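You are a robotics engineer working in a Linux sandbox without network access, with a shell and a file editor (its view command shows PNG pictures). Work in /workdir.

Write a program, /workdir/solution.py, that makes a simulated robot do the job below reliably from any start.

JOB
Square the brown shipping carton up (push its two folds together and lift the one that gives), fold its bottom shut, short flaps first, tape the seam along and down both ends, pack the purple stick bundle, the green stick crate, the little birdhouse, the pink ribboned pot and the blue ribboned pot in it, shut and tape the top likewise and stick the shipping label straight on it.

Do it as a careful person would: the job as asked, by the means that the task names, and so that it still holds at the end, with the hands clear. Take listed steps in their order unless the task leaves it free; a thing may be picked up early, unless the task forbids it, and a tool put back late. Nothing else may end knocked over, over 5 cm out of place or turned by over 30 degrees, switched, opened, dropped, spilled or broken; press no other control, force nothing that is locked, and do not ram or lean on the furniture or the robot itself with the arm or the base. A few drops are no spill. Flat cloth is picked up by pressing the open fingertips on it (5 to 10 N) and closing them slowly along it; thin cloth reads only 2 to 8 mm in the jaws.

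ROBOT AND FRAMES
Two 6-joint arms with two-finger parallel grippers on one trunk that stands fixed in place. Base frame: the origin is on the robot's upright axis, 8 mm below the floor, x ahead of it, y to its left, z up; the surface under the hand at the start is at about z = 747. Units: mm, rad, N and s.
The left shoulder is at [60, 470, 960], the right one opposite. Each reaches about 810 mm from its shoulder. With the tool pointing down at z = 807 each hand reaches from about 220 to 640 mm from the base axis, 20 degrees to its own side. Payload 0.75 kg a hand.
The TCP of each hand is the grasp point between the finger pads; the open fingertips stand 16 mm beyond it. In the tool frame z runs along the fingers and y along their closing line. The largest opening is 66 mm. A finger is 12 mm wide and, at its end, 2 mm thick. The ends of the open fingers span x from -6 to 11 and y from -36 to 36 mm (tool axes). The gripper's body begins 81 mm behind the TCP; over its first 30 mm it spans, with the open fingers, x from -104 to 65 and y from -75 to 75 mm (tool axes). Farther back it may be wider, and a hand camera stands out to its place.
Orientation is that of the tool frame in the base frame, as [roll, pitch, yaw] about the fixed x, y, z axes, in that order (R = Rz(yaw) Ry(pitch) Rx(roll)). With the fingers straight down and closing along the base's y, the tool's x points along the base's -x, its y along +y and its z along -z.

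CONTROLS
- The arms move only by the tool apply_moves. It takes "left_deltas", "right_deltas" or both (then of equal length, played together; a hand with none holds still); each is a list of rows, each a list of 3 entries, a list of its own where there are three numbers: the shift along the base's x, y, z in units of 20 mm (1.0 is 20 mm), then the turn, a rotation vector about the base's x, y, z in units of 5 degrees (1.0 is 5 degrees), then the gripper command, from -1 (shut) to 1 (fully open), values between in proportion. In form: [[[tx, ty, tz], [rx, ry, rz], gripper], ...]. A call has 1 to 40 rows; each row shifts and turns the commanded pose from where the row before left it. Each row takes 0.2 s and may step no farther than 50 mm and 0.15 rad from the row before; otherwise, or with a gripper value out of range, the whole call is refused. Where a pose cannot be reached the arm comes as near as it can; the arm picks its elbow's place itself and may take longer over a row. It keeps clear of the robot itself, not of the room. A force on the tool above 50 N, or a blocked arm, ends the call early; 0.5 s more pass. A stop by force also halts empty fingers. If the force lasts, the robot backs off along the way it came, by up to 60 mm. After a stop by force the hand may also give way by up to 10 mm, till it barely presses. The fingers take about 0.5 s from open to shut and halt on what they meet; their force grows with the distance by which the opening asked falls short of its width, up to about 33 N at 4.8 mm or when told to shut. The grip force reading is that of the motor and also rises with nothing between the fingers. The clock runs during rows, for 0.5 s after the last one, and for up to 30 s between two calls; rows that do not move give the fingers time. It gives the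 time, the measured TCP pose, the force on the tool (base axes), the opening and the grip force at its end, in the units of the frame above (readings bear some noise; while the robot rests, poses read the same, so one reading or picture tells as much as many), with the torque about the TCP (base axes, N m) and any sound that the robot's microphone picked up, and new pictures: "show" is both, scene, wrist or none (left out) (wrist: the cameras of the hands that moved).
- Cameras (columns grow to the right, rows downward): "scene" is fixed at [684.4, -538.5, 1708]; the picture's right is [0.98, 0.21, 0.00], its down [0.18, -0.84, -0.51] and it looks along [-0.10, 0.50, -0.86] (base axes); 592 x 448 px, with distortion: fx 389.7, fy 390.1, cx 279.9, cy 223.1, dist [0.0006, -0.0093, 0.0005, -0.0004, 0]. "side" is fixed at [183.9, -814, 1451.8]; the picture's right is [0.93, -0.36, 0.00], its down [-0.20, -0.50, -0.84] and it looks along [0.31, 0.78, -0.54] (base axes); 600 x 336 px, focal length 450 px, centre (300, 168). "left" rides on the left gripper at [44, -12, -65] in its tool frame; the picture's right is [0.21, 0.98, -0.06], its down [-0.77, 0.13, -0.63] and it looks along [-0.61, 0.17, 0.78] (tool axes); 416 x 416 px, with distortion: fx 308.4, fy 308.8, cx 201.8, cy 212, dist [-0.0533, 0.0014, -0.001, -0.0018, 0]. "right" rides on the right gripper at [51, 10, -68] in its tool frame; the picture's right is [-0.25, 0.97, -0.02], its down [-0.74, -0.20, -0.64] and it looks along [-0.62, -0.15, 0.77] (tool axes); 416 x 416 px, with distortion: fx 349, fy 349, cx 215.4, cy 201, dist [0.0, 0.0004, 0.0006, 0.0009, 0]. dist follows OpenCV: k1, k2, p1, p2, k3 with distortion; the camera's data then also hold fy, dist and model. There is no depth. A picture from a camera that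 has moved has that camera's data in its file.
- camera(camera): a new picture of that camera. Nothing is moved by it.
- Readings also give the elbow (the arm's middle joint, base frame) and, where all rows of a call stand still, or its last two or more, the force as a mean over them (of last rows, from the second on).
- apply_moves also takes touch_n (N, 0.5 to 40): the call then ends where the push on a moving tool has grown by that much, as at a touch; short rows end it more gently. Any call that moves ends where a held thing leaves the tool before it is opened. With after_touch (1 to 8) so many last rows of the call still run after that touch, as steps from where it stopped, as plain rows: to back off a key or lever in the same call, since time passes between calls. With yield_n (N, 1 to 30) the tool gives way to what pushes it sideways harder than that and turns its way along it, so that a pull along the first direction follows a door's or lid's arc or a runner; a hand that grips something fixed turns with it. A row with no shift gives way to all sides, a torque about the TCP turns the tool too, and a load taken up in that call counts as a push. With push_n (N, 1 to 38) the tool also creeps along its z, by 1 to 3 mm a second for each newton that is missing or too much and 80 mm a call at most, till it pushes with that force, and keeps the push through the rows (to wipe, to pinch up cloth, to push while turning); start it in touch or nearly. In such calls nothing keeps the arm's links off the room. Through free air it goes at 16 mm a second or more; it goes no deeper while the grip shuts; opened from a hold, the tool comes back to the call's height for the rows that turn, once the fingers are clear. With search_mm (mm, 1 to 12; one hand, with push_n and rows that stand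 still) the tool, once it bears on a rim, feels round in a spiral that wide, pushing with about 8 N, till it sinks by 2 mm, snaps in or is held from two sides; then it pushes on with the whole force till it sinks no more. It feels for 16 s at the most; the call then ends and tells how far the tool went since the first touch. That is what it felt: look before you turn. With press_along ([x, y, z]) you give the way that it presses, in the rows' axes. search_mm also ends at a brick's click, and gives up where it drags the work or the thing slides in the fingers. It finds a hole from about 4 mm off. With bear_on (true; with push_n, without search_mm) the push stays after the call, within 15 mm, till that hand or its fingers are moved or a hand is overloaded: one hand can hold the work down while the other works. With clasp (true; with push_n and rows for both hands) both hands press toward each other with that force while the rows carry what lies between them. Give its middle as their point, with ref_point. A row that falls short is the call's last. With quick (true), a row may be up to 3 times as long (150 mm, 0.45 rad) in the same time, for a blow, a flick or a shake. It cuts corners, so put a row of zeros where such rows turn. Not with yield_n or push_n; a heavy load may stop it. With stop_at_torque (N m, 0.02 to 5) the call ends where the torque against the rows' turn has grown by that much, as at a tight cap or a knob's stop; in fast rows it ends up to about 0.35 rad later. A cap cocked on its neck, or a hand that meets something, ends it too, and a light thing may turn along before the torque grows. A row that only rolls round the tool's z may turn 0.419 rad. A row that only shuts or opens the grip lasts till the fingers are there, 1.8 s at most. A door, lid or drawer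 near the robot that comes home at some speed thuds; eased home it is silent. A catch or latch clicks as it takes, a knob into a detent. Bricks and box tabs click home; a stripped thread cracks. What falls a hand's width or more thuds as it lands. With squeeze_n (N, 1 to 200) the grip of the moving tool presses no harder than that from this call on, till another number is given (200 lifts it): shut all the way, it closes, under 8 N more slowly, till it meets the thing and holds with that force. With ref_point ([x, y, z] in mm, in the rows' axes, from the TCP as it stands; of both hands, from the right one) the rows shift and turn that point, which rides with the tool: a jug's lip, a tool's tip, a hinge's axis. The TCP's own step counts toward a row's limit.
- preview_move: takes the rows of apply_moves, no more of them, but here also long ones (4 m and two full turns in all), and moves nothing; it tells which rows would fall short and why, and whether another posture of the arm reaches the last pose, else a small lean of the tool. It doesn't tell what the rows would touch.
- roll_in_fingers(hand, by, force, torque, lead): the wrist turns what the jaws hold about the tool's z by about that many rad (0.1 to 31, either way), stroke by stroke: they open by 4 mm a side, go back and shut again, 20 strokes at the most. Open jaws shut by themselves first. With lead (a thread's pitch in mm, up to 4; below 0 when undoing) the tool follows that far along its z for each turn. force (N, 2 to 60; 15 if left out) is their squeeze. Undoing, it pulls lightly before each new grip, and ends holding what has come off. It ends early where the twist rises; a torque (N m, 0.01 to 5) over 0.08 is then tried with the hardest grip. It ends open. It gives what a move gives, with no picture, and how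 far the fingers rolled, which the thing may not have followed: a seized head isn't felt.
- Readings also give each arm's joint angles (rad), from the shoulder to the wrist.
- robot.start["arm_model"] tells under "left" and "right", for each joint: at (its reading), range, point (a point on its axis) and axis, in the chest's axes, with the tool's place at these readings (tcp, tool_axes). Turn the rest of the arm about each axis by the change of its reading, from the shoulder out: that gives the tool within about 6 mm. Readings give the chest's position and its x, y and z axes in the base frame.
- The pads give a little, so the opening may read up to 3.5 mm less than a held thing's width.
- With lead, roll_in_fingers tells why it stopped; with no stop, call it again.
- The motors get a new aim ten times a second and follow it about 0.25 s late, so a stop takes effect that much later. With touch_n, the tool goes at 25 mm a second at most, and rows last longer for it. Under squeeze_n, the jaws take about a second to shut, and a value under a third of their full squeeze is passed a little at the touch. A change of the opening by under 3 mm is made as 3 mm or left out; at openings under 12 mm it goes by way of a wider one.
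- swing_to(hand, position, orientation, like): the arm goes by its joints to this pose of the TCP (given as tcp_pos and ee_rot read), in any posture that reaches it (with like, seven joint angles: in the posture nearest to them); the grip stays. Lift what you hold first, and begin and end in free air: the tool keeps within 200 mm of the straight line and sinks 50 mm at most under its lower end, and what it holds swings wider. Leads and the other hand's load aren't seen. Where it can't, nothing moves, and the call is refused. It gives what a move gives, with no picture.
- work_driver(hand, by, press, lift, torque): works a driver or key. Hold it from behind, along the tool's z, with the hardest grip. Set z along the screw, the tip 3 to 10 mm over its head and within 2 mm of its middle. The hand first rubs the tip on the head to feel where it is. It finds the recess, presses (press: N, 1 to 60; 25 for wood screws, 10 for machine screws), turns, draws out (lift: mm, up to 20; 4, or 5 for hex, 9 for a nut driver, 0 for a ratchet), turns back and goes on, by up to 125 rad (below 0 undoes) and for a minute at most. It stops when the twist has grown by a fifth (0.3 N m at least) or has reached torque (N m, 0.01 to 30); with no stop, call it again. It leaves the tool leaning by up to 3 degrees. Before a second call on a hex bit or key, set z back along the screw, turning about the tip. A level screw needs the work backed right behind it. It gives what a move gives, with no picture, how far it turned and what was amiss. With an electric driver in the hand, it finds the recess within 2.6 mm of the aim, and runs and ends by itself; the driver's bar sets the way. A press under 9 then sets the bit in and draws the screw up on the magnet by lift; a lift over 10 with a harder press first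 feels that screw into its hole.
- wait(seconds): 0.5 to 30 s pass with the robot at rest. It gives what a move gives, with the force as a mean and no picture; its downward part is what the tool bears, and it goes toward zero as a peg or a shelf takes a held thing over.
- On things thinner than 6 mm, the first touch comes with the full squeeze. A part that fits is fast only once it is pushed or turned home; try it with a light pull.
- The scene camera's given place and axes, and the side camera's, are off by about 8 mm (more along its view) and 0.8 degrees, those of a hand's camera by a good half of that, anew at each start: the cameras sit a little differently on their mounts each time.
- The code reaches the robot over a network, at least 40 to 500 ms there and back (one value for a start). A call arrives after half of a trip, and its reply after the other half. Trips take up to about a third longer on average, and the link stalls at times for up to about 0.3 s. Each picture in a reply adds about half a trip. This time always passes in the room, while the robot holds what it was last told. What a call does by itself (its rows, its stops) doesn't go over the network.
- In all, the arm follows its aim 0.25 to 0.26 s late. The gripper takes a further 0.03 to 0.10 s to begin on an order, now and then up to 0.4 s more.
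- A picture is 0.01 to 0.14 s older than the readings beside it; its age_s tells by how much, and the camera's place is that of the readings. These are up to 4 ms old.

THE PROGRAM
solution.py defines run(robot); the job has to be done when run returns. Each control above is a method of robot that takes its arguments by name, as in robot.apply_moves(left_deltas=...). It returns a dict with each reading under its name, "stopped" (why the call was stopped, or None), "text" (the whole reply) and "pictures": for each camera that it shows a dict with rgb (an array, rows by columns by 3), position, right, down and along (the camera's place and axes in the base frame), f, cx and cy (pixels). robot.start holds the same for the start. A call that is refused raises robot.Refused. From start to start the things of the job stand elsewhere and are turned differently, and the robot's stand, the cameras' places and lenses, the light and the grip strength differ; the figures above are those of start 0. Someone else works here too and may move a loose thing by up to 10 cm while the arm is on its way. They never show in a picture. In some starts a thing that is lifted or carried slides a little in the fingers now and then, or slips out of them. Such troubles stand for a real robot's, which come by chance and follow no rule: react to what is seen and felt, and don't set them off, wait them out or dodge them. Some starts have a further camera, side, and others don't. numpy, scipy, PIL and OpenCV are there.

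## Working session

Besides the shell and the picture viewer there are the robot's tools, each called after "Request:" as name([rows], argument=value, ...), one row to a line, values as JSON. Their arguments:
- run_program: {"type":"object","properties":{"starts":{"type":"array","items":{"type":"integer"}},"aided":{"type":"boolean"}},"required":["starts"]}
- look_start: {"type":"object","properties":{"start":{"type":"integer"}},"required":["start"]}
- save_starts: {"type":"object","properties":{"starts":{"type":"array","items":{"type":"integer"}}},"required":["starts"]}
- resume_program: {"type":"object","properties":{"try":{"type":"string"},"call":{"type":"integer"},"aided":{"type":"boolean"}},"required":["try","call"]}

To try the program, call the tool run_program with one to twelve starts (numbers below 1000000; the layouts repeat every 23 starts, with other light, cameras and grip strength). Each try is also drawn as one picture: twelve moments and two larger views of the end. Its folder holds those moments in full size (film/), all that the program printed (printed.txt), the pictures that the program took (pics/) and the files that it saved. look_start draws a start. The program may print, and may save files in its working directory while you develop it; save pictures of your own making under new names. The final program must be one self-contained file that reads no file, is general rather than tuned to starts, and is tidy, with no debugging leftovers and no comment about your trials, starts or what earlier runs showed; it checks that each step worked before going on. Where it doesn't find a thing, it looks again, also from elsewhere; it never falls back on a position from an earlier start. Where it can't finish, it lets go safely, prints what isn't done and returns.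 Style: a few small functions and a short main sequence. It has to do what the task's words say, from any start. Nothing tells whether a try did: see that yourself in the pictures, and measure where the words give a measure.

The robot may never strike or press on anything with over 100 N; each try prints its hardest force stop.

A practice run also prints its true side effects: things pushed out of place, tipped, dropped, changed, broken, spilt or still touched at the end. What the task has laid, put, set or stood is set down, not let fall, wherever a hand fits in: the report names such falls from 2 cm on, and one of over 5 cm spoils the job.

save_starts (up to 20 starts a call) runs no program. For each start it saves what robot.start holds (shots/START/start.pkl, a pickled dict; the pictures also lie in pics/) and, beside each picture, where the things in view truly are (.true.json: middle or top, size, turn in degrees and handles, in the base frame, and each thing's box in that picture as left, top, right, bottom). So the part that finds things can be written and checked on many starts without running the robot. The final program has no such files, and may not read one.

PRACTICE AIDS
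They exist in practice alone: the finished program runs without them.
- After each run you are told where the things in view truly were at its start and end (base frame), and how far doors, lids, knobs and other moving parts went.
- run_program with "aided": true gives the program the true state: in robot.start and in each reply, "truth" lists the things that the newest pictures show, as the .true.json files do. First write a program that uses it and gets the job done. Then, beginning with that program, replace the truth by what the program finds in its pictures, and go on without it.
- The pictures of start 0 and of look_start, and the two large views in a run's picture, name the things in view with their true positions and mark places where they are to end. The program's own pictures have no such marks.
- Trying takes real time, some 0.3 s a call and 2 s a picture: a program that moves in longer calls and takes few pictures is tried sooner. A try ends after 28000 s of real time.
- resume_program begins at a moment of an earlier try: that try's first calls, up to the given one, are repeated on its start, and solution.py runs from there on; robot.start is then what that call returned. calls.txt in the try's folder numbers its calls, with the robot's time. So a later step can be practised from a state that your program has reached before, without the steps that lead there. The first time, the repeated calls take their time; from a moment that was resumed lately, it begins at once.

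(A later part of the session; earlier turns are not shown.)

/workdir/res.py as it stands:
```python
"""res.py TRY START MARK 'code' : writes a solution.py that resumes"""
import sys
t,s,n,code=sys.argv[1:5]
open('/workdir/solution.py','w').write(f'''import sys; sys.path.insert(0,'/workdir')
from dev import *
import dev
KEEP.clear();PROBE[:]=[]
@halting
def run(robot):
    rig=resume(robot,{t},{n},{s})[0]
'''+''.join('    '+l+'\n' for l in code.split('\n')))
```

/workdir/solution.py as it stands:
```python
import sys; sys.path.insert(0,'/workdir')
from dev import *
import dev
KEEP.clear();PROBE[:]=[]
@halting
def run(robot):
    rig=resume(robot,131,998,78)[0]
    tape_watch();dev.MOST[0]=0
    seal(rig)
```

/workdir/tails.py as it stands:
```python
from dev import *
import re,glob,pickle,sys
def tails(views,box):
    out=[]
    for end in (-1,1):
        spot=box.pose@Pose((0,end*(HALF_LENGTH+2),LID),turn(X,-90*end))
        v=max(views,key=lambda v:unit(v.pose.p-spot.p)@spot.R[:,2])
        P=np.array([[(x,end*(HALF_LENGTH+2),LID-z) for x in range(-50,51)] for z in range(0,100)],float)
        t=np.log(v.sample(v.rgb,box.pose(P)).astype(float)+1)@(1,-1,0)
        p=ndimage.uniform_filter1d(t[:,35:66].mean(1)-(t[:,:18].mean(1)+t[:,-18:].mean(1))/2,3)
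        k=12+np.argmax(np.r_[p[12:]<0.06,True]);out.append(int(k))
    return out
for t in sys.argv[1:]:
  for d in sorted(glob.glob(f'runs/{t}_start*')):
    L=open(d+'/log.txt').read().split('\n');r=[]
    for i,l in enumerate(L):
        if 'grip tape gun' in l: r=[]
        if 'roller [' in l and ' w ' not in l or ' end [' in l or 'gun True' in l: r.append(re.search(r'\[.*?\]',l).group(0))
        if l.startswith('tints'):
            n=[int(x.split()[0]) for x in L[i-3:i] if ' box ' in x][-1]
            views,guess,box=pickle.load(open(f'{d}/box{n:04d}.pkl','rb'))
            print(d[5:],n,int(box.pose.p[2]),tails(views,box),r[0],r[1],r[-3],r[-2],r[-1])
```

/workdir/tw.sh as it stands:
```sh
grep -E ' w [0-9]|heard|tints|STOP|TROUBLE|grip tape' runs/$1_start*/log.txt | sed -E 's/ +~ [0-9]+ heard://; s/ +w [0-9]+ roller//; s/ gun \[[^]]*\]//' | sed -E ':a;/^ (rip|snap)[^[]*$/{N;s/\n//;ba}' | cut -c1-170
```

```bash
cd /workdir && sh tw.sh 137; python3 tails.py 137;python3 res.py 131 78 998 "tape_watch();dev.MOST[0]=0
seal(rig)"
```

```text
381 grip tape gun right 21.7
 [-3 -186 32] dip -2 sw -0 W 21.7 21.6 true [3 -185 31]
 [-4 -175 -37] dip -2 sw 0 W 21.7 21.1 true [1 -175 -38]
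 [-4 -150 -36] dip -2 sw 0 W 21.7 21.7 true [1 -149 -38]
 rip [-4 -131 -35] dip -2 sw 5 W 22.9 22.3 true [2 -137 -47]
 rip [-3 -124 19] dip -2 sw 6 W 23.2 21.8 true [2 -131 7]
 [-4 -127 33] dip -1 sw 4 W 22.3 21.9 true [0 -133 21]
 [-4 -124 33] dip -2 sw 3 W 22.0 21.6 true [2 -128 25]
 [-4 -106 29] dip -2 sw 1 W 21.7 22.5 true [-1 -107 23]
 rip [-3 -111 16] dip -2 sw -0 W 21.7 22.5 true [2 -109 13]
 [-5 -109 12] dip -2 sw -2 W 22.0 21.8 true [-1 -102 13]
 rip, rip, rip [-8 -38 14] dip -0 sw -3 W 22.3 21.8 true [-9 -29 14]
 rip, rip [-5 32 14] dip -1 sw -3 W 22.3 22.1 true [-5 41 13]
 rip, rip [-4 85 15] dip -0 sw 0 W 21.7 21.7 true [-8 83 13]
 rip [-4 120 11] dip -0 sw 3 W 22.0 21.8 true [-8 109 14]
 [-6 138 5] dip 0 sw -0 W 21.7 22.1 true [-10 135 3]
 [-6 155 5] dip 0 sw 0 W 21.7 21.6 true [-12 151 5]
 [-4 148 -7] dip 1 sw 0 W 21.7 22.0 true [-10 143 -5]
 rip [-2 130 -6] dip -1 sw -6 W 23.2 22.1 true [-5 135 -22]
 [-2 127 -10] dip -0 sw -9 W 23.9 21.9 true [-5 136 -35]
 [-1 115 -4] dip 0 sw -16 W 25.4 22.4 true [-5 137 -43]
 [2 109 21] dip 0 sw -18 W 25.7 22.2 true [-2 137 -25]
TROUBLE no tape comes off the roll ['run_tape104', 'lay_tape75', 'expect_tape55', 'expect23']
```

Request:
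resume_program(try="131_start78", call=998, aided=true)

```text
start 78: the program ran to its end; ended at 2331 s after 205 calls; force stops 0; side effects: none; picture: runs/138_start78/film.png
truly, at the start (base frame, mm): brown shipping carton middle [428.0, -75.0, 740.0], turned -80.0 degrees; purple stick bundle middle [654.0, -129.0, 750.0], turned 3.0 degrees; brown shipping carton inside top [384.0, -83.0, 827.0], turned -80.0 degrees; green stick crate middle [449.0, 122.0, 754.0], turned -139.0 degrees; little birdhouse middle [482.0, 278.0, 769.0], turned -1.0 degrees; pink ribboned pot middle [349.0, 119.0, 769.0], turned 18.0 degrees; blue ribboned pot middle [621.0, 177.0, 769.0], turned -132.0 degrees; shipping label middle [717.0, -431.0, 814.0], turned -98.0 degrees; orange satin reel middle [502.0, -736.0, 746.0], turned -87.0 degrees; teal satin reel middle [516.0, -656.0, 746.0], turned -127.0 degrees; ribbon post middle [503.0, -842.0, 792.0], turned -87.0 degrees; brown shipping carton left bottom flap middle [334.0, -57.0, 747.0], turned to 0.0 degrees (shut 90.0, open 0.0); brown shipping carton left wall middle [422.0, -41.0, 747.0], turned to 2.0 degrees (shut 90.0, open 0.0); brown shipping carton front bottom flap middle [336.0, -92.0, 740.0], turned to 0.0 degrees (shut 90.0, open 0.0); brown shipping carton left top flap middle [511.0, -25.0, 747.0], turned to 0.0 degrees (shut 90.0, open 0.0); red tape gun middle [467.0, -438.0, 767.0], turned -18.0 degrees
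truly, at the end (base frame, mm): brown shipping carton middle [456.0, 13.0, 791.0], turned -40.0 degrees; purple stick bundle middle [455.0, -70.0, 757.0], turned -10.0 degrees; brown shipping carton inside top [401.0, -53.0, 746.0], turned -40.0 degrees; green stick crate middle [361.0, -5.0, 762.0], turned 111.0 degrees; little birdhouse middle [432.0, -132.0, 777.0], turned -85.0 degrees; pink ribboned pot middle [426.0, -7.0, 774.0], turned 141.0 degrees; blue ribboned pot middle [365.0, -81.0, 774.0], turned 151.0 degrees; shipping label middle [717.0, -431.0, 814.0], turned -98.0 degrees; brown shipping carton left top flap middle [341.0, -3.0, 838.0], turned to 90.0 degrees (shut 90.0, open 0.0); brown shipping carton left wall middle [307.0, 25.0, 791.0], turned to 89.8 degrees (shut 90.0, open 0.0); brown shipping carton back top flap middle [373.0, -87.0, 841.0], turned to 90.2 degrees (shut 90.0, open 0.0); brown shipping carton back wall middle [345.0, -120.0, 791.0], turned to 90.2 degrees (shut 90.0, open 0.0); brown shipping carton front top flap middle [429.0, -20.0, 841.0], turned to 90.3 degrees (shut 90.0, open 0.0); brown shipping carton right top flap middle [461.0, -104.0, 838.0], turned to 90.0 degrees (shut 90.0, open 0.0); brown shipping carton left bottom flap middle [341.0, -3.0, 744.0], turned to 89.7 degrees (shut 90.0, open 0.0); brown shipping carton right wall middle [494.0, -132.0, 791.0], turned to 89.8 degrees (shut 90.0, open 0.0)
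truly, parts that move: brown shipping carton left bottom flap turns from 90 (shut) to 0 (open) degrees: 0 at the start, -0.9 to 95.9 on the way, 89.7 at the end; brown shipping carton left wall turns from 90 (shut) to 0 (open) degrees: 2 at the start, 2 to 90.4 on the way, 89.8 at the end; brown shipping carton front bottom flap turns from 90 (shut) to 0 (open) degrees: 0 at the start, 0 to 90.3 on the way, 90 at the end; brown shipping carton left top flap turns from 90 (shut) to 0 (open) degrees: 0 at the start, -77.2 to 96.3 on the way, 90 at the end; brown shipping carton back bottom flap turns from 90 (shut) to 0 (open) degrees: 0 at the start, -3.2 to 90.3 on the way, 90 at the end; brown shipping carton back wall turns from 90 (shut) to 0 (open) degrees: 178 at the start, 89.6 to 178 on the way, 90.2 at the end; brown shipping carton front top flap turns from 90 (shut) to 0 (open) degrees: 0 at the start, -81.7 to 90.3 on the way, 90.3 at the end; light switch rocker turns from -7 (shut) to 7 (open) degrees: 7 at the start, 7 to 7 on the way, 7 at the end
```

```bash
cd /workdir && sh tw.sh 138; python3 tails.py 138; grep -A2 pinch runs/138*/log.txt | cut -c1-130
```

```text
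1108 grip tape gun right 22.0
 [-2 -185 31] dip -1 sw 0 W 22.0 19.9 true [0 -185 32]
 [-2 -175 -35] dip -1 sw 0 W 22.0 19.6 true [-1 -175 -34]
 [-4 -148 -36] dip -1 sw 0 W 22.0 20.3 true [-2 -148 -35]
 rip [-3 -131 -33] dip -1 sw 4 W 22.7 20.3 true [-2 -137 -41]
 rip [-6 -124 4] dip -2 sw 8 W 23.4 19.5 true [-1 -139 -13]
 [-4 -125 30] dip -2 sw 7 W 23.0 20.3 true [1 -138 15]
 [-5 -117 37] dip -2 sw 7 W 23.0 20.0 true [-2 -133 24]
 [-3 -94 36] dip -2 sw 8 W 23.0 20.0 true [1 -111 23]
 rip [-4 -92 14] dip 1 sw 1 W 22.0 20.0 true [-8 -94 14]
 rip [-4 -105 11] dip 1 sw -1 W 22.0 19.7 true [-7 -103 13]
 rip, rip, rip [-9 -44 12] dip 0 sw -1 W 22.0 20.0 true [-11 -41 13]
 rip, rip [-7 21 12] dip -0 sw -2 W 22.0 20.0 true [-10 26 14]
 rip, rip [-2 73 13] dip -0 sw -2 W 22.0 20.1 true [-5 77 14]
 rip, rip [-5 126 7] dip -0 sw 0 W 22.0 20.4 true [-9 125 8]
 [-6 136 10] dip -1 sw 1 W 22.0 20.0 true [-5 132 13]
 [-4 153 6] dip -1 sw 1 W 22.0 19.8 true [-7 151 10]
 [-5 149 -7] dip -0 sw 1 W 22.0 20.1 true [-7 144 -3]
 rip [-4 125 -8] dip -0 sw -5 W 23.0 20.3 true [-6 134 -18]
 rip [-5 121 -29] dip -0 sw -7 W 23.4 19.4 true [-7 133 -43]
 [-4 150 -32] dip -0 sw -7 W 23.4 20.0 true [-7 164 -44]
 [-5 154 24] dip 0 sw -8 W 23.4 19.6 true [-9 174 18]
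 snap [-3 162 80] dip 1 sw -7 W 23.4 20.0 true [-8 179 77]
tints [19 19 19 17 16 16 19]
138_start78 1203 790 [100, 100] [-2 -2 1] [-3 -131 -33] [-4 125 -8] [-5 121 -29] [4 -1 4]
   pinch 2.5 2.9
1057 box [383 -52 791] moved [5 -4] -0 shear 0 [-6 55 -11 95] 0.97 2
     true bbf=90 lbf=90 fbf=90 rbf=90 lsr=7 btf=-10 ltf=50 ftf=-7 rtf=94 bw=90 walls off [2 3 -1] [3 4 -1] [1 4 -1] [1 3 -1]
```

```bash
cd /workdir && ls && cat src/i_tape.py
```

```text
__pycache__
an1.py
an10.py
an11.py
an12.py
an13.py
an14.py
an15.py
an16.py
an17.py
an18.py
an19.py
an2.py
an20.py
an21.py
an22.py
an23.py
an24.py
an25.py
an26.py
an27.py
an28.py
an29.py
an3.py
an30.py
an31.py
an32.py
an33.py
an34.py
an35.py
an36.py
an37.py
an38.py
an39.py
an4.py
an40.py
an41.py
an42.py
an43.py
an44.py
an45.py
an46.py
an47.py
an48.py
an49.py
an5.py
an6.py
an7.py
an8.py
an9.py
both.sh
brief.py
build.py
c076_scene.pkl
c082_scene.pkl
c086_scene.pkl
c088_scene.pkl
c092_scene.pkl
c094_scene.pkl
c097_scene.pkl
c098_scene.pkl
c103_scene.pkl
c104_scene.pkl
cam.py
d.sh
dev.py
ed.py
ex1.py
final.py
hands.sh
jf.py
jq.py
last.sh
lib0.py
log.txt
mark103.pkl
mark104.pkl
mark76.pkl
mark82.pkl
mark86.pkl
mark88.pkl
mark92.pkl
mark94.pkl
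mark97.pkl
mark98.pkl
mk.py
mont.py
pics
res.py
runs
shots
show.sh
solution.py
src
src_old6
src_old7
start0
tails.py
tmp
tp.py
tw.sh
whole.py
zoom.py


# ---------------------------------------------------------------- taping

ROLLER = vec(140, -50, 0)
SWING = 6.5  # degrees by which the gun has swung for each mm by which the jaws are pried open
# The roller's place along the seam and above the lid, the gun's tilt, and its push along the seam and upward.
UP_FIRST_END = [(-185, 30, -42), (-175, -33, -42), (-150, -33, -42), (-136, -33, -42, 7.5), (-136, 0, -42, 8.5)]
ONTO_LID = [(-136, 12, -38, 3), (-133, 29, -32), (-111, 28, -30), (-111, 15, -30, 0, -1), (-109, 15, -28, 0, -6),
            (-50, 15, 0, 2, -7)]
TO_MIDDLE = [(15, 15, 0, 2, -7)]
TO_LAST_END = [(70, 15, 15, 2, -7), (116, 15, 40, 2, -6), (130, 15, 48, 2), (147, 13, 55, 2)]
DOWN_LAST_END = [(147, -3, 78), (136, -4, 78, -7.5), (136, -37, 78, -8.5)]
TEARING_OFF = [(150, -28, 52), (155, 30, 30), (160, 85, 20)]
RETURNING = [(60, 90, 10), (-100, 90, -15)]
# Allowances for the gun's head sagging sideways in the fingers; the next one is used once tape has missed the seam.
SAGS = (5, 5, 10, 0)


def rolling(box, rows, most=90):
    """Steps that lead the gun's roller in the plane of the seam; it tapes toward the left wall."""
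    def step(along, height, tilt, forward=0, upward=0):
        R = turn(X, -np.clip(tilt, -most, most)) @ axes(-X, x=-Z)
        gun = box.pose @ placed(ROLLER, vec(0, along, LID + height), R)
        return Step(gun @ GUN_GRIP, None, box.pose.R @ vec(0, forward, upward))

    return [step(*row) for row in rows]


def along_wall(rig, box, rows):
    """The way along an end wall with the gun as level as there is room for; so it presses without prying the jaws open."""
    ways = (rolling(box, rows, most) for most in range(78, 29, -4))
    return rig.choose(rig.right, ways, ("carton", "other arm", *rig.packed), least=-60)


def take_gun(rig):
    pick_up(rig, rig.right, "tape gun", [GUN_GRIP])
    expect(rig.right.width < 22.7, "the tape gun sits askew in the fingers")
    rig.right.contact = GUN_GRIP.inv(ROLLER)
    hoist(rig, rig.right)


def step_aside(rig):
    """Moves the hand on the seam to a place beside it, out of the gun's path."""
    left, box = rig.left, rig.carton
    way = rig.choose(left, (pressing(box.pose((62, 45, LID)), OPEN, 20, box.pose.yaw + heading, GRIPPING_SLANT, -1) for heading in (0, 15, 30)),
                     ("carton", "other arm"))
    rig.go(left, left.goal, left.goal + Z * 35, speed=60)
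    rig.travel({left: way})
    rig.go(left, way[0], speed=60)


def expect_tape(rig, laid, complaint):
    rig.sags.rotate(0 if laid else -1)
    expect(laid, complaint)


def lead_gun(rig, step, push):
    """Pressed on a wall, the gun swings and pries the jaws open; the hand makes up for that, across its push."""
    right, force = rig.right, step.force * push
    swing = SWING * max(right.width - right.gripped_width, 0) * np.sign(right.force @ rig.carton.pose.R[:, 1] + 1)
    lag = step.to.R @ (right.contact - turn(Z, -swing) @ right.contact)
    braced(rig, right, Step(step.to + (lag - force * (force @ lag) / max(force @ force, 1)), None, force), speed=35)


def lay_tape(rig, way):
    """Rolls the gun along a way, and presses harder at its end until tape is heard coming off the roll."""
    rig.heard.clear()
    for steps, push in ((way, 1), (way[-1:], 1.25), (way[-1:], 1.5)):
        for step in steps:
            lead_gun(rig, step, push)
        log('   roller',ints(rig.carton.pose.inv(rig.right.pose(rig.right.contact))-Z*LID),'%.1f'%(rig.right.width-rig.right.gripped_width))
        if any("rip" in sounds for sounds in rig.heard):
            return
    expect_tape(rig, False, "no tape comes off the roll")


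def tape_tints(views, box):
    """At spots along the seam and down both ends: how much redder the seam looks than the card beside it."""
    spots = [Pose((0, along, LID)) for along in range(-108, 109, 12)]
    spots += [Pose((0, end * (HALF_LENGTH + 2), LID - down), turn(X, -90 * end)) for end in (-1, 1) for down in (8, 19, 30)]
    patches = np.array([grid(x + np.arange(-8, 9, 2), range(-5, 6), (0,)) for x in (-12, 12, -40, 40)])
    tints = np.zeros(len(spots))
    for (k, spot), view in product(enumerate(box.pose @ spot for spot in spots), views):
        if unit(view.pose.p - spot.p) @ spot.R[:, 2] > 0.25:
            clear = view.sample(evidence(view, "brown pale red"), spot(patches)).min(1) > 0.5
            tint = np.log(view.sample(view.rgb, spot(patches)).mean(1) + 1) @ (1, -1, 0)
            tints[k] = max(tints[k], *(tint[:2] - tint[2:]) * clear[:2] * clear[2:])
    return tints


def run_tape(rig):
    """Tapes up one end, along the seam that the left hand holds shut, and down the other end."""
    left, right = rig.arms
    box = rig.carton.but(pose=rig.carton.pose @ Pose(-X * rig.sags[0]))
    rig.go(left, Step(left.aim, None, Z * min(left.force[2], -20)))
    take_gun(rig)
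    up, down = along_wall(rig, box, UP_FIRST_END), along_wall(rig, box, DOWN_LAST_END)
    rig.travel({right: [up, rolling(box, ONTO_LID + TO_LAST_END), down]});gun_in_hand(rig)
    for way in (up[:-1], up[-1:], rolling(box, ONTO_LID), rolling(box, TO_MIDDLE)):
        lay_tape(rig, way)
    step_aside(rig)
    for way in (rolling(box, TO_LAST_END), down[:-1], down[-1:]):
        lay_tape(rig, way)
    braced(rig, right, rolling(box, TEARING_OFF), speed=35);gun_in_hand(rig)
    rig.go(right, rolling(box, RETURNING))


def tape_seam(rig, space):
    """Tapes the seam, puts the gun back clear of a space and makes sure that the tape is all there."""
    left, right = rig.arms
    persist(rig, run_tape, [right])
    rig.go(left, left.goal, left.goal + Z * 60)
    park(rig, left)
    put_back(rig, right, rig.gun_home, space)
    views = see_shut(rig, rig.arms);log('tints',ints(tape_tints(views, rig.carton)[[0,9,18,19,20,21,22]]*100) if views[0] else '')
    expect_tape(rig, tape_tints(views, rig.carton).min() > 0.05, "the tape does not cover the seam and both ends")
```

```bash
cd /workdir && cat src/l_clear.py src/f_carry.py src/m_main.py
```

```text
# ---------------------------------------------------------------- making room

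SQUARING_SPOTS = grid((430, 450, 465), range(-40, 121, 20), (-12, -6, 0))


def swept(rig, ways, blocks=()):
    """The points low over the table that hands on these ways and these blocks take up."""
    points = np.vstack([step.to(hand_points(30)) for step in steps_of(ways) if step.to] + [block.filling() for block in blocks])
    return points[points[:, 2] < rig.table.pose.p[2] + 80]


def passage(box, end):
    return [box.but(pose=pose).bulk()[0] for pose in carried(box, end)]


def squaring_space(rig, flat):
    return swept(rig, squaring(flat), solids("flat carton", flat) + passage(opened(flat), rig.places.upturned))


def turning_space(rig, start):
    upturned, (lying, toppled) = Carton(start, upper=SHUT), lying_down(rig)
    return swept(rig, toppling(upturned, toppled, 32), passage(upturned, toppled) + passage(lying, rig.places.upright))


def roomy(rig, arm, name, pose, hold):
    return rig.leeway(arm, reaching(name, pose, hold), rig.blocks(arm, (name, "other arm"))) > -2


def handy(rig, name, pose, doubt=0):
    """Tells whether a thing could be fetched from a pose in its turn; for a good, with the open carton at its place."""
    if name not in GOODS:
        return all(roomy(rig, rig.right, name, pose, GUN_GRIP @ Pose(R=turn(Z, skew))) for skew in (-doubt - 4, 0, doubt + 4))
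    before = list(GOODS)[:list(GOODS).index(name) + 1]
    blocks = rig.blocks(rig.left, ("flat carton", "other arm", *before)) + Carton(rig.places.upright, 0, [SPREAD - 12] * 4, SHUT).bulk()
    return any(access(rig, arm, name, pose, tilt, blocks) > doubt * 0.8 - 3 for tilt, arm in product(TILTS[:5], rig.arms))


def in_the_way(rig, space):
    return [name for name in (*GOODS, "tape gun") if clearance(space, rig.room[name]) < 12]


def free_spots(rig, name, near, space):
    """Poses for a thing on the table, the nearest first, clear of a space and of all other things; then tighter ones."""
    others = rig.blocks(rig.left, (name, "table", "other arm"))
    shifts = 70 * np.sinh(np.linspace(-2.45, 2.45, 41))
    moves = sorted(grid(shifts, shifts, shifts[8:33:2]), key=np.linalg.norm)
    for (gap, doubt), (*shift, arc) in product([(20, 6), (13, 1), (3, 0)], moves):
        pose = level(*near.p + (*shift, 0), near.yaw + 0.6 * arc)
        blocks = solids(name, pose)
        if (rig.table.distance(blocks[0].outline(0)).max() < -10
                and clearance(np.vstack([block.filling() for block in blocks]), others) > (22 if name in GOODS else 8)
                and clearance(space, blocks) > gap and handy(rig, name, pose, doubt)):
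            yield pose


def put_back(rig, arm, near, space):
    """Sets down what a hand holds at the nearest free spot to a pose."""
    for spot in free_spots(rig, arm.held, near, space):
        if roomy(rig, arm, arm.held, spot, arm.hold):
            log('back',ints((spot.p-near.p)[:2]),round((spot@near.inv).yaw))
            return set_down(rig, arm, spot)
    raise Trouble(f"the {arm.held} finds no room on the table")


def put_aside(rig, name, space):
    """Moves a thing to the nearest free spot; tells whether a hand could do that."""
    grips = [(arm, hold) for skew, tilt, arm in product(SKEWS, TILTS, rig.arms)
             for hold in holds(name, tilt, skew) if roomy(rig, arm, name, rig.things[name], hold)]
    for spot in free_spots(rig, name, rig.things[name], space) if grips else ():
        for arm in rig.arms:
            fitting = [hold for hand, hold in grips if hand is arm and roomy(rig, arm, name, spot, hold)]
            if fitting:
                log('aside',name,arm.name,ints(rig.things[name].p[:2]),'to',ints(spot.p[:2]),round(spot.yaw-rig.things[name].yaw))
                pick_up(rig, arm, name, fitting)
                hoist(rig, arm)
                set_down(rig, arm, spot)
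                park(rig, arm)
                return True
    return False


def make_room(rig):
    """Moves aside what is in the way or hard to fetch, having chosen where the carton is to be squared."""
    def bother(flat):
        moves = sum(1 if name in GOODS else 2.5 for name in in_the_way(rig, squaring_space(rig, flat)))
        return 150 * moves + apart(flat, rig.things["flat carton"])

    flat = rig.flat_place = min((level(x, y, rig.table.pose.p[2], yaw) for x, y, yaw in SQUARING_SPOTS), key=bother);log('flat to',ints(flat.p),round(flat.yaw))
    gun_path = Block(rig.places.upright @ Pose((0, -50, 8)), (60, 480, 40))
    space = needed = np.vstack([squaring_space(rig, flat), turning_space(rig, rig.places.upturned), gun_path.filling()])
    if "tape gun" in in_the_way(rig, squaring_space(rig, flat)) or not handy(rig, "tape gun", rig.things["tape gun"]):
        expect(put_aside(rig, "tape gun", squaring_space(rig, flat)), "the tape gun is in the way")
    for _ in range(9):
        awkward = [name for name in GOODS if name in in_the_way(rig, space) or not handy(rig, name, rig.things[name])]
        if not awkward:
            return
        if not any(put_aside(rig, name, space) for name in awkward):
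            space = np.vstack([space, Block(rig.things[awkward[0]], (130, 130, 60)).filling()]);log('stuck',awkward)
    expect(all(clearance(needed, rig.room[name]) > -10 for name in GOODS), "the table is too crowded")


def drawing(rig, arm, spot, start, goal):
    """The way of a hand that bears on a spot of the carton and draws it from one pose to another."""
    def way(slant, roll):
        bear, lift = pressing(start(spot), 50, 7, 120 * arm.side, slant, roll)
        return [bear, [carried_along(bear[-1], motion) for motion in motions], carried_along(lift, motions[-1])]

    motions = [start.toward(goal, part) @ start.inv for part in (0.5, 1)]
    return rig.choose(arm, (way(*style) for style in product((0, 15, 30), ROLLS)), ("flat carton", "carton", "table", "other arm"))


def slide_flat(rig, goal):
    """Draws the flat carton to a goal with the fingertips on it; where they slip, they take it by its folds."""
    def drawn(flat):
        return {arm: drawing(rig, arm, (30, 130 * arm.side - 85, 2 * CARD), flat, goal) for arm in rig.arms}

    def clasped(flat):
        rows = [(0, 12, (70, 70)), (0, 12, (-3, -7)), (4, 0, (-3, -7))]
        stops = [(flat, *row) for row in rows] + [(goal, *row) for row in rows[::-1]]
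        ways = zip(rig.arms, zip(*(beside_folds(*stop) for stop in stops)))
        return {arm: rig.choose(arm, [way], ("flat carton", "table", "other arm")) for arm, way in ways}

    for plan in (drawn, drawn, clasped, clasped):
        if apart(rig.things["flat carton"], goal) < 12:
            return
        rig.move(approach(rig, "flat carton", plan), speed=50)
        remember(rig, "flat carton", goal)
        see(rig, "flat carton", [view for arm in rig.arms for view in overlook(rig, arm, goal((0, 100 * arm.side - 85, 0)))])
    expect(apart(rig.things["flat carton"], goal) < 20, "the flat carton does not slide")


# ---------------------------------------------------------------- handling loose things

SHUTTING, ROLLS = [None, 0, 0, 0, 0], (1, -1)
TILTS, SKEWS = (0, 15, -15, 30, -30, 42, -42, 52, -52), (0, 7, -7, 15, -15, 30, -30)
# The height at which each good is held, and the turn after which it can be held alike.
GOODS = {"purple stick bundle": (25, 180), "green stick crate": (27, 180), "little birdhouse": (42, 90),
         "pink ribboned pot": (48, 20), "blue ribboned pot": (48, 20)}
GUN_GRIP = placed(TIP, vec(-31, -17, -6), axes(-Z, X))
# The fingers slant in toward the gun's roll, and come level to the label's free end.
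LEAD_INS = {"tape gun": vec(-18, 0, 80), "label": vec(-45, 0, 2)}
# Fingers that lean much farther than this touch a surface with their smooth backs, not with their pads.
GRIPPING_SLANT = 39


def pad(side, opening=OPEN):
    """The end of one finger's pad, in the tool frame."""
    return TIP + Y * side * opening / 2


def pressing(spot, opening, force, heading, slant, roll):
    """The way of a hand that bears on a spot with its fingertips and leaves; it leans toward a heading."""
    touch = placed(TIP - X * roll * min(slant / 6, 6), spot, turn(Z, heading) @ turn(Y, slant) @ axes(-Z, -X * roll))
    return [[Step(touch + Z * 35, opening), touch, Step(touch, None, -Z * force)], [touch, touch + Z * 35]]


def braced(rig, arm, way, speed):
    """Leads one arm along a way, pausing at each step, while the other stays and takes up the sideways push."""
    other = rig.other(arm)
    for step in steps_of(way):
        rig.move({arm: step, other: Step(other.aim, None, other.force * Z - step.force * (X + Y))}, speed)


def approach(rig, name, plan):
    """Brings hands to the start of the ways planned for a thing's pose, anew if things have moved; returns the ways."""
    for _ in range(4):
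        before = dict(rig.things)
        ways = plan(before[name])
        rig.travel(ways)
        views = [snap(rig, arm) for arm in ways]
        if max(apart(see(rig, one, views), before[one]) for one in {name, *strays(rig, views)}) < 15:
            ways = {arm: carried_along(way, rig.things[name] @ before[name].inv) for arm, way in ways.items()}
            rig.travel(ways)
            return ways
    raise Trouble(f"the {name} does not stay in its place")


def carried_along(way, motion):
    if isinstance(way, (list, tuple)):
        return [carried_along(leg, motion) for leg in way]
    step = Step.of(way)
    return Step(step.to and motion @ step.to, step.grip, motion.R @ step.force)


def reaching(name, pose, hold):
    """The way of a hand to its hold on a thing."""
    before = hold + LEAD_INS.get(name, Z * 25 - hold.R[:, 2] * 55)
    return [Step(pose @ before, np.clip(THINGS[name].widths[1] + 20, 30, OPEN)), Step(pose @ hold)]


def holding(name, tilt):
    return Pose(Z * (GOODS[name][0] - abs(tilt) / 7), turn(Y, tilt) @ DOWN)


def holds(name, tilt, skew=0):
    """The poses of a hand on a thing, in the thing's frame; it may be askew as far as the open jaws allow."""
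    if name not in GOODS:
        return [GUN_GRIP, GUN_GRIP @ Pose(-X * 8, turn(Z, 180))] * (tilt == skew == 0)
    step, width = GOODS[name][1], 2 * THINGS[name].blocks[0].half[1]
    fits = abs(skew) <= min(OPEN - width, step / 2)
    return [Pose(R=turn(Z, angle + skew)) @ holding(name, tilt) for angle in range(0, 360, step) if fits]


def access(rig, arm, name, pose, tilt, blocks):
    return max(rig.leeway(arm, reaching(name, pose, hold), blocks) for hold in holds(name, tilt))


def close_in(rig, arm, name, hold):
    """Leads open fingers round a thing, with a last look from half way."""
    def halfway():
        before, grip = reaching(name, rig.things[name], hold)
        rig.go(arm, before.to.toward(grip.to, 0.42), speed=60)
        rig.settle(arm)

    if name in GOODS:
        halfway()
        pose, fit = glance([snap(rig, arm)], name, rig.things[name]);log('   closer %.2f'%fit,(pose.p-rig.things[name].p)@arm.pose.R[:,:2])
        expect(fit > 0.2, f"the {name} is not where it was")
        remember(rig, name, pose)
        halfway()
    rig.go(arm, rig.things[name] @ hold, speed=50);centred_log(rig,arm,name)
    expect(np.linalg.norm(arm.pose.p - arm.goal.p) < 9, f"a finger has met the {name}")
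    rig.settle(arm)


def pick_up(rig, arm, name, grips, onward=()):
    """Grips a thing with the first of these poses in its own frame that the hand has room for, also when shifted onward."""
    def plan(pose):
        ways = (reaching(name, pose, hold) + [pose @ (hold + shift) for shift in onward] for hold in grips)
        return {arm: rig.choose(arm, ways, [name], 15 if name in GOODS else 6)}

    grip = approach(rig, name, plan)[arm][1].to
    hold = rig.things[name].inv @ grip
    close_in(rig, arm, name, hold)
    rig.go(arm, SHUTTING);log(rig.robot.n,'grip',name,arm.name,arm.width)
    least, most = THINGS[name].widths
    expect(least <= arm.width <= most, f"the fingers did not shut on the {name} as they should")
    arm.held, arm.hold, arm.gripped_width, arm.load = name, hold, arm.width, (THINGS[name].kg, hold.inv(X * 10))
    arm.cargo = np.vstack([block.outline(-1, 1) for block in solids(name, hold.inv)])
    del rig.room[name]


def lifting(rig, arm, pose):
    """The way up of a hand with its load. Held flat, the gun would sag in the fingers, so it is tipped on edge first."""
    def tipped(pitch, roll):
        gun = pose @ placed(arm.hold.p, arm.hold.p, turn(Y, pitch) @ turn(X, roll)) @ arm.hold
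        return gun + Z * (grip(arm.cargo)[:, 2].min() - gun(arm.cargo)[:, 2].min())

    grip = pose @ arm.hold
    if arm.held not in GOODS:
        tips = grid((30, 22, 15, 8), (55, -55, 45, -45, 35, -35, 20, -20), (0,))[:, :2]
        ways = ([*(tipped(*part * angles) for part in (0, 0.2, 0.45, 0.7, 1)), tipped(*angles) + Z * 60]
                for angles in sorted(tips, key=lambda angles: np.cos(np.radians(angles)).prod()))
        enough = min(rig.leeway(arm, grip, rig.blocks(arm, ["table"])) - 5, 2)
        with suppress(Trouble):
            return rig.choose(arm, ways, ["table"], enough, enough - 8)
    return [grip + Z * 15, grip + Z * 70]


def hoist(rig, arm):
    rig.go(arm, lifting(rig, arm, rig.things[arm.held]), speed=80)


def lower(rig, arm, grip, wider):
    """Sets down what a hand holds and opens the fingers by so much; returns where the thing then stands."""
    name, pose = arm.held, grip @ arm.hold.inv
    rig.go(arm, Step(grip + -Z, None, -2 * Z), speed=40)
    arm.unload()
    rig.go(arm, Step(grip, min(arm.width + wider, OPEN)), None, None)
    return remember(rig, name, pose)


def set_down(rig, arm, pose):
    """Carries what a hand holds to a pose on the table and leaves it there."""
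    name, hold = arm.held, arm.hold
    way = lifting(rig, arm, pose)[::-1]
    rig.travel({arm: way})
    rig.go(arm, way, speed=80)
    lower(rig, arm, pose @ hold, 25)
    rig.go(arm, reaching(name, pose, hold)[0].to, speed=80)
    see(rig, name, [snap(rig, arm)])


# ---------------------------------------------------------------- the job

def seal(rig):
    """Shuts and tapes the upper end of the carton; flaps that some tape holds shut are only taped anew."""
    if rig.carton.upper.min() > 75:
        step_aside(rig)
    else:
        fold_shut(rig)
    tape_seam(rig, rig.carton.bulk()[0].filling() if rig.packed else turning_space(rig, rig.carton.pose))


def tidy_up(rig):
    """Takes the hands away; if the carton has kept the gun from its own place, that is seen to first."""
    box = rig.carton
    if apart(rig.things["tape gun"], rig.gun_home) > 35:
        if clearance(box.bulk()[0].filling(), solids("tape gun", rig.gun_home)) < 20:
            rig.bound_for = box.but(pose=box.pose + Y * 110)
            way = drawing(rig, rig.left, Z * LID, box.pose, rig.bound_for.pose)
            reach_carton(rig, {rig.left: way})
            rig.go(rig.left, way, speed=50)
            see_carton(rig, rig.bound_for, rig.arms)
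        pick_up(rig, rig.right, "tape gun", holds("tape gun", 0)[1:])
        hoist(rig, rig.right)
        set_down(rig, rig.right, rig.gun_home)
    park(rig, *rig.arms)


JOB = [("finding the things", take_stock), ("making room", make_room), ("squaring the carton", square_up),
       ("standing it up", stand_up), ("shutting and taping its bottom", seal), ("turning it over", turn_over),
       ("packing it", pack), ("shutting and taping its top", seal), ("sticking the label on", stick_label),
       ("putting the gun back", tidy_up)]


def let_go(rig, arms):
    """Puts back what these hands hold and takes them clear of everything."""
    for arm in arms:
        with suppress(Trouble):
            if arm.held not in rig.things:
                arm.unload()
                rig.go(arm, Step(arm.aim, min(arm.width + 15, OPEN)), None)
            braced(rig, arm, arm.goal @ Pose(-Z * 30) + Z * 70, speed=60)
    for arm in reversed(arms):
        with suppress(Trouble):
            if arm.held:
                set_down(rig, arm, rig.things[arm.held])
            park(rig, arm)


def persist(rig, step, arms, tries=4):
    """Does a step; after a mishap these hands get clear, find the carton anew and try again."""
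    for attempt in range(1, tries + 1):
        try:
            expect(not any(arm.held for arm in arms), "a hand could not put its load down")
            if attempt > 1 and rig.carton:
                see_carton(rig, rig.carton, arms, (rig.carton.shear != 0, 1, 1, 1, 1), [rig.bound_for])
            return step(rig)
        except Trouble:
            trouble_log(rig)
            let_go(rig, arms)
            if attempt == tries:
                raise


def run(robot):
    rig = Rig(robot)
    for k, (_, step) in enumerate(JOB):
        try:
            persist(rig, step, rig.arms)
        except Trouble as trouble:
            print(f"Stopped, as {trouble}. Not done: {', '.join(what for what, _ in JOB[k:])}.")
            return
    print("The carton is packed, taped and labelled.")
```

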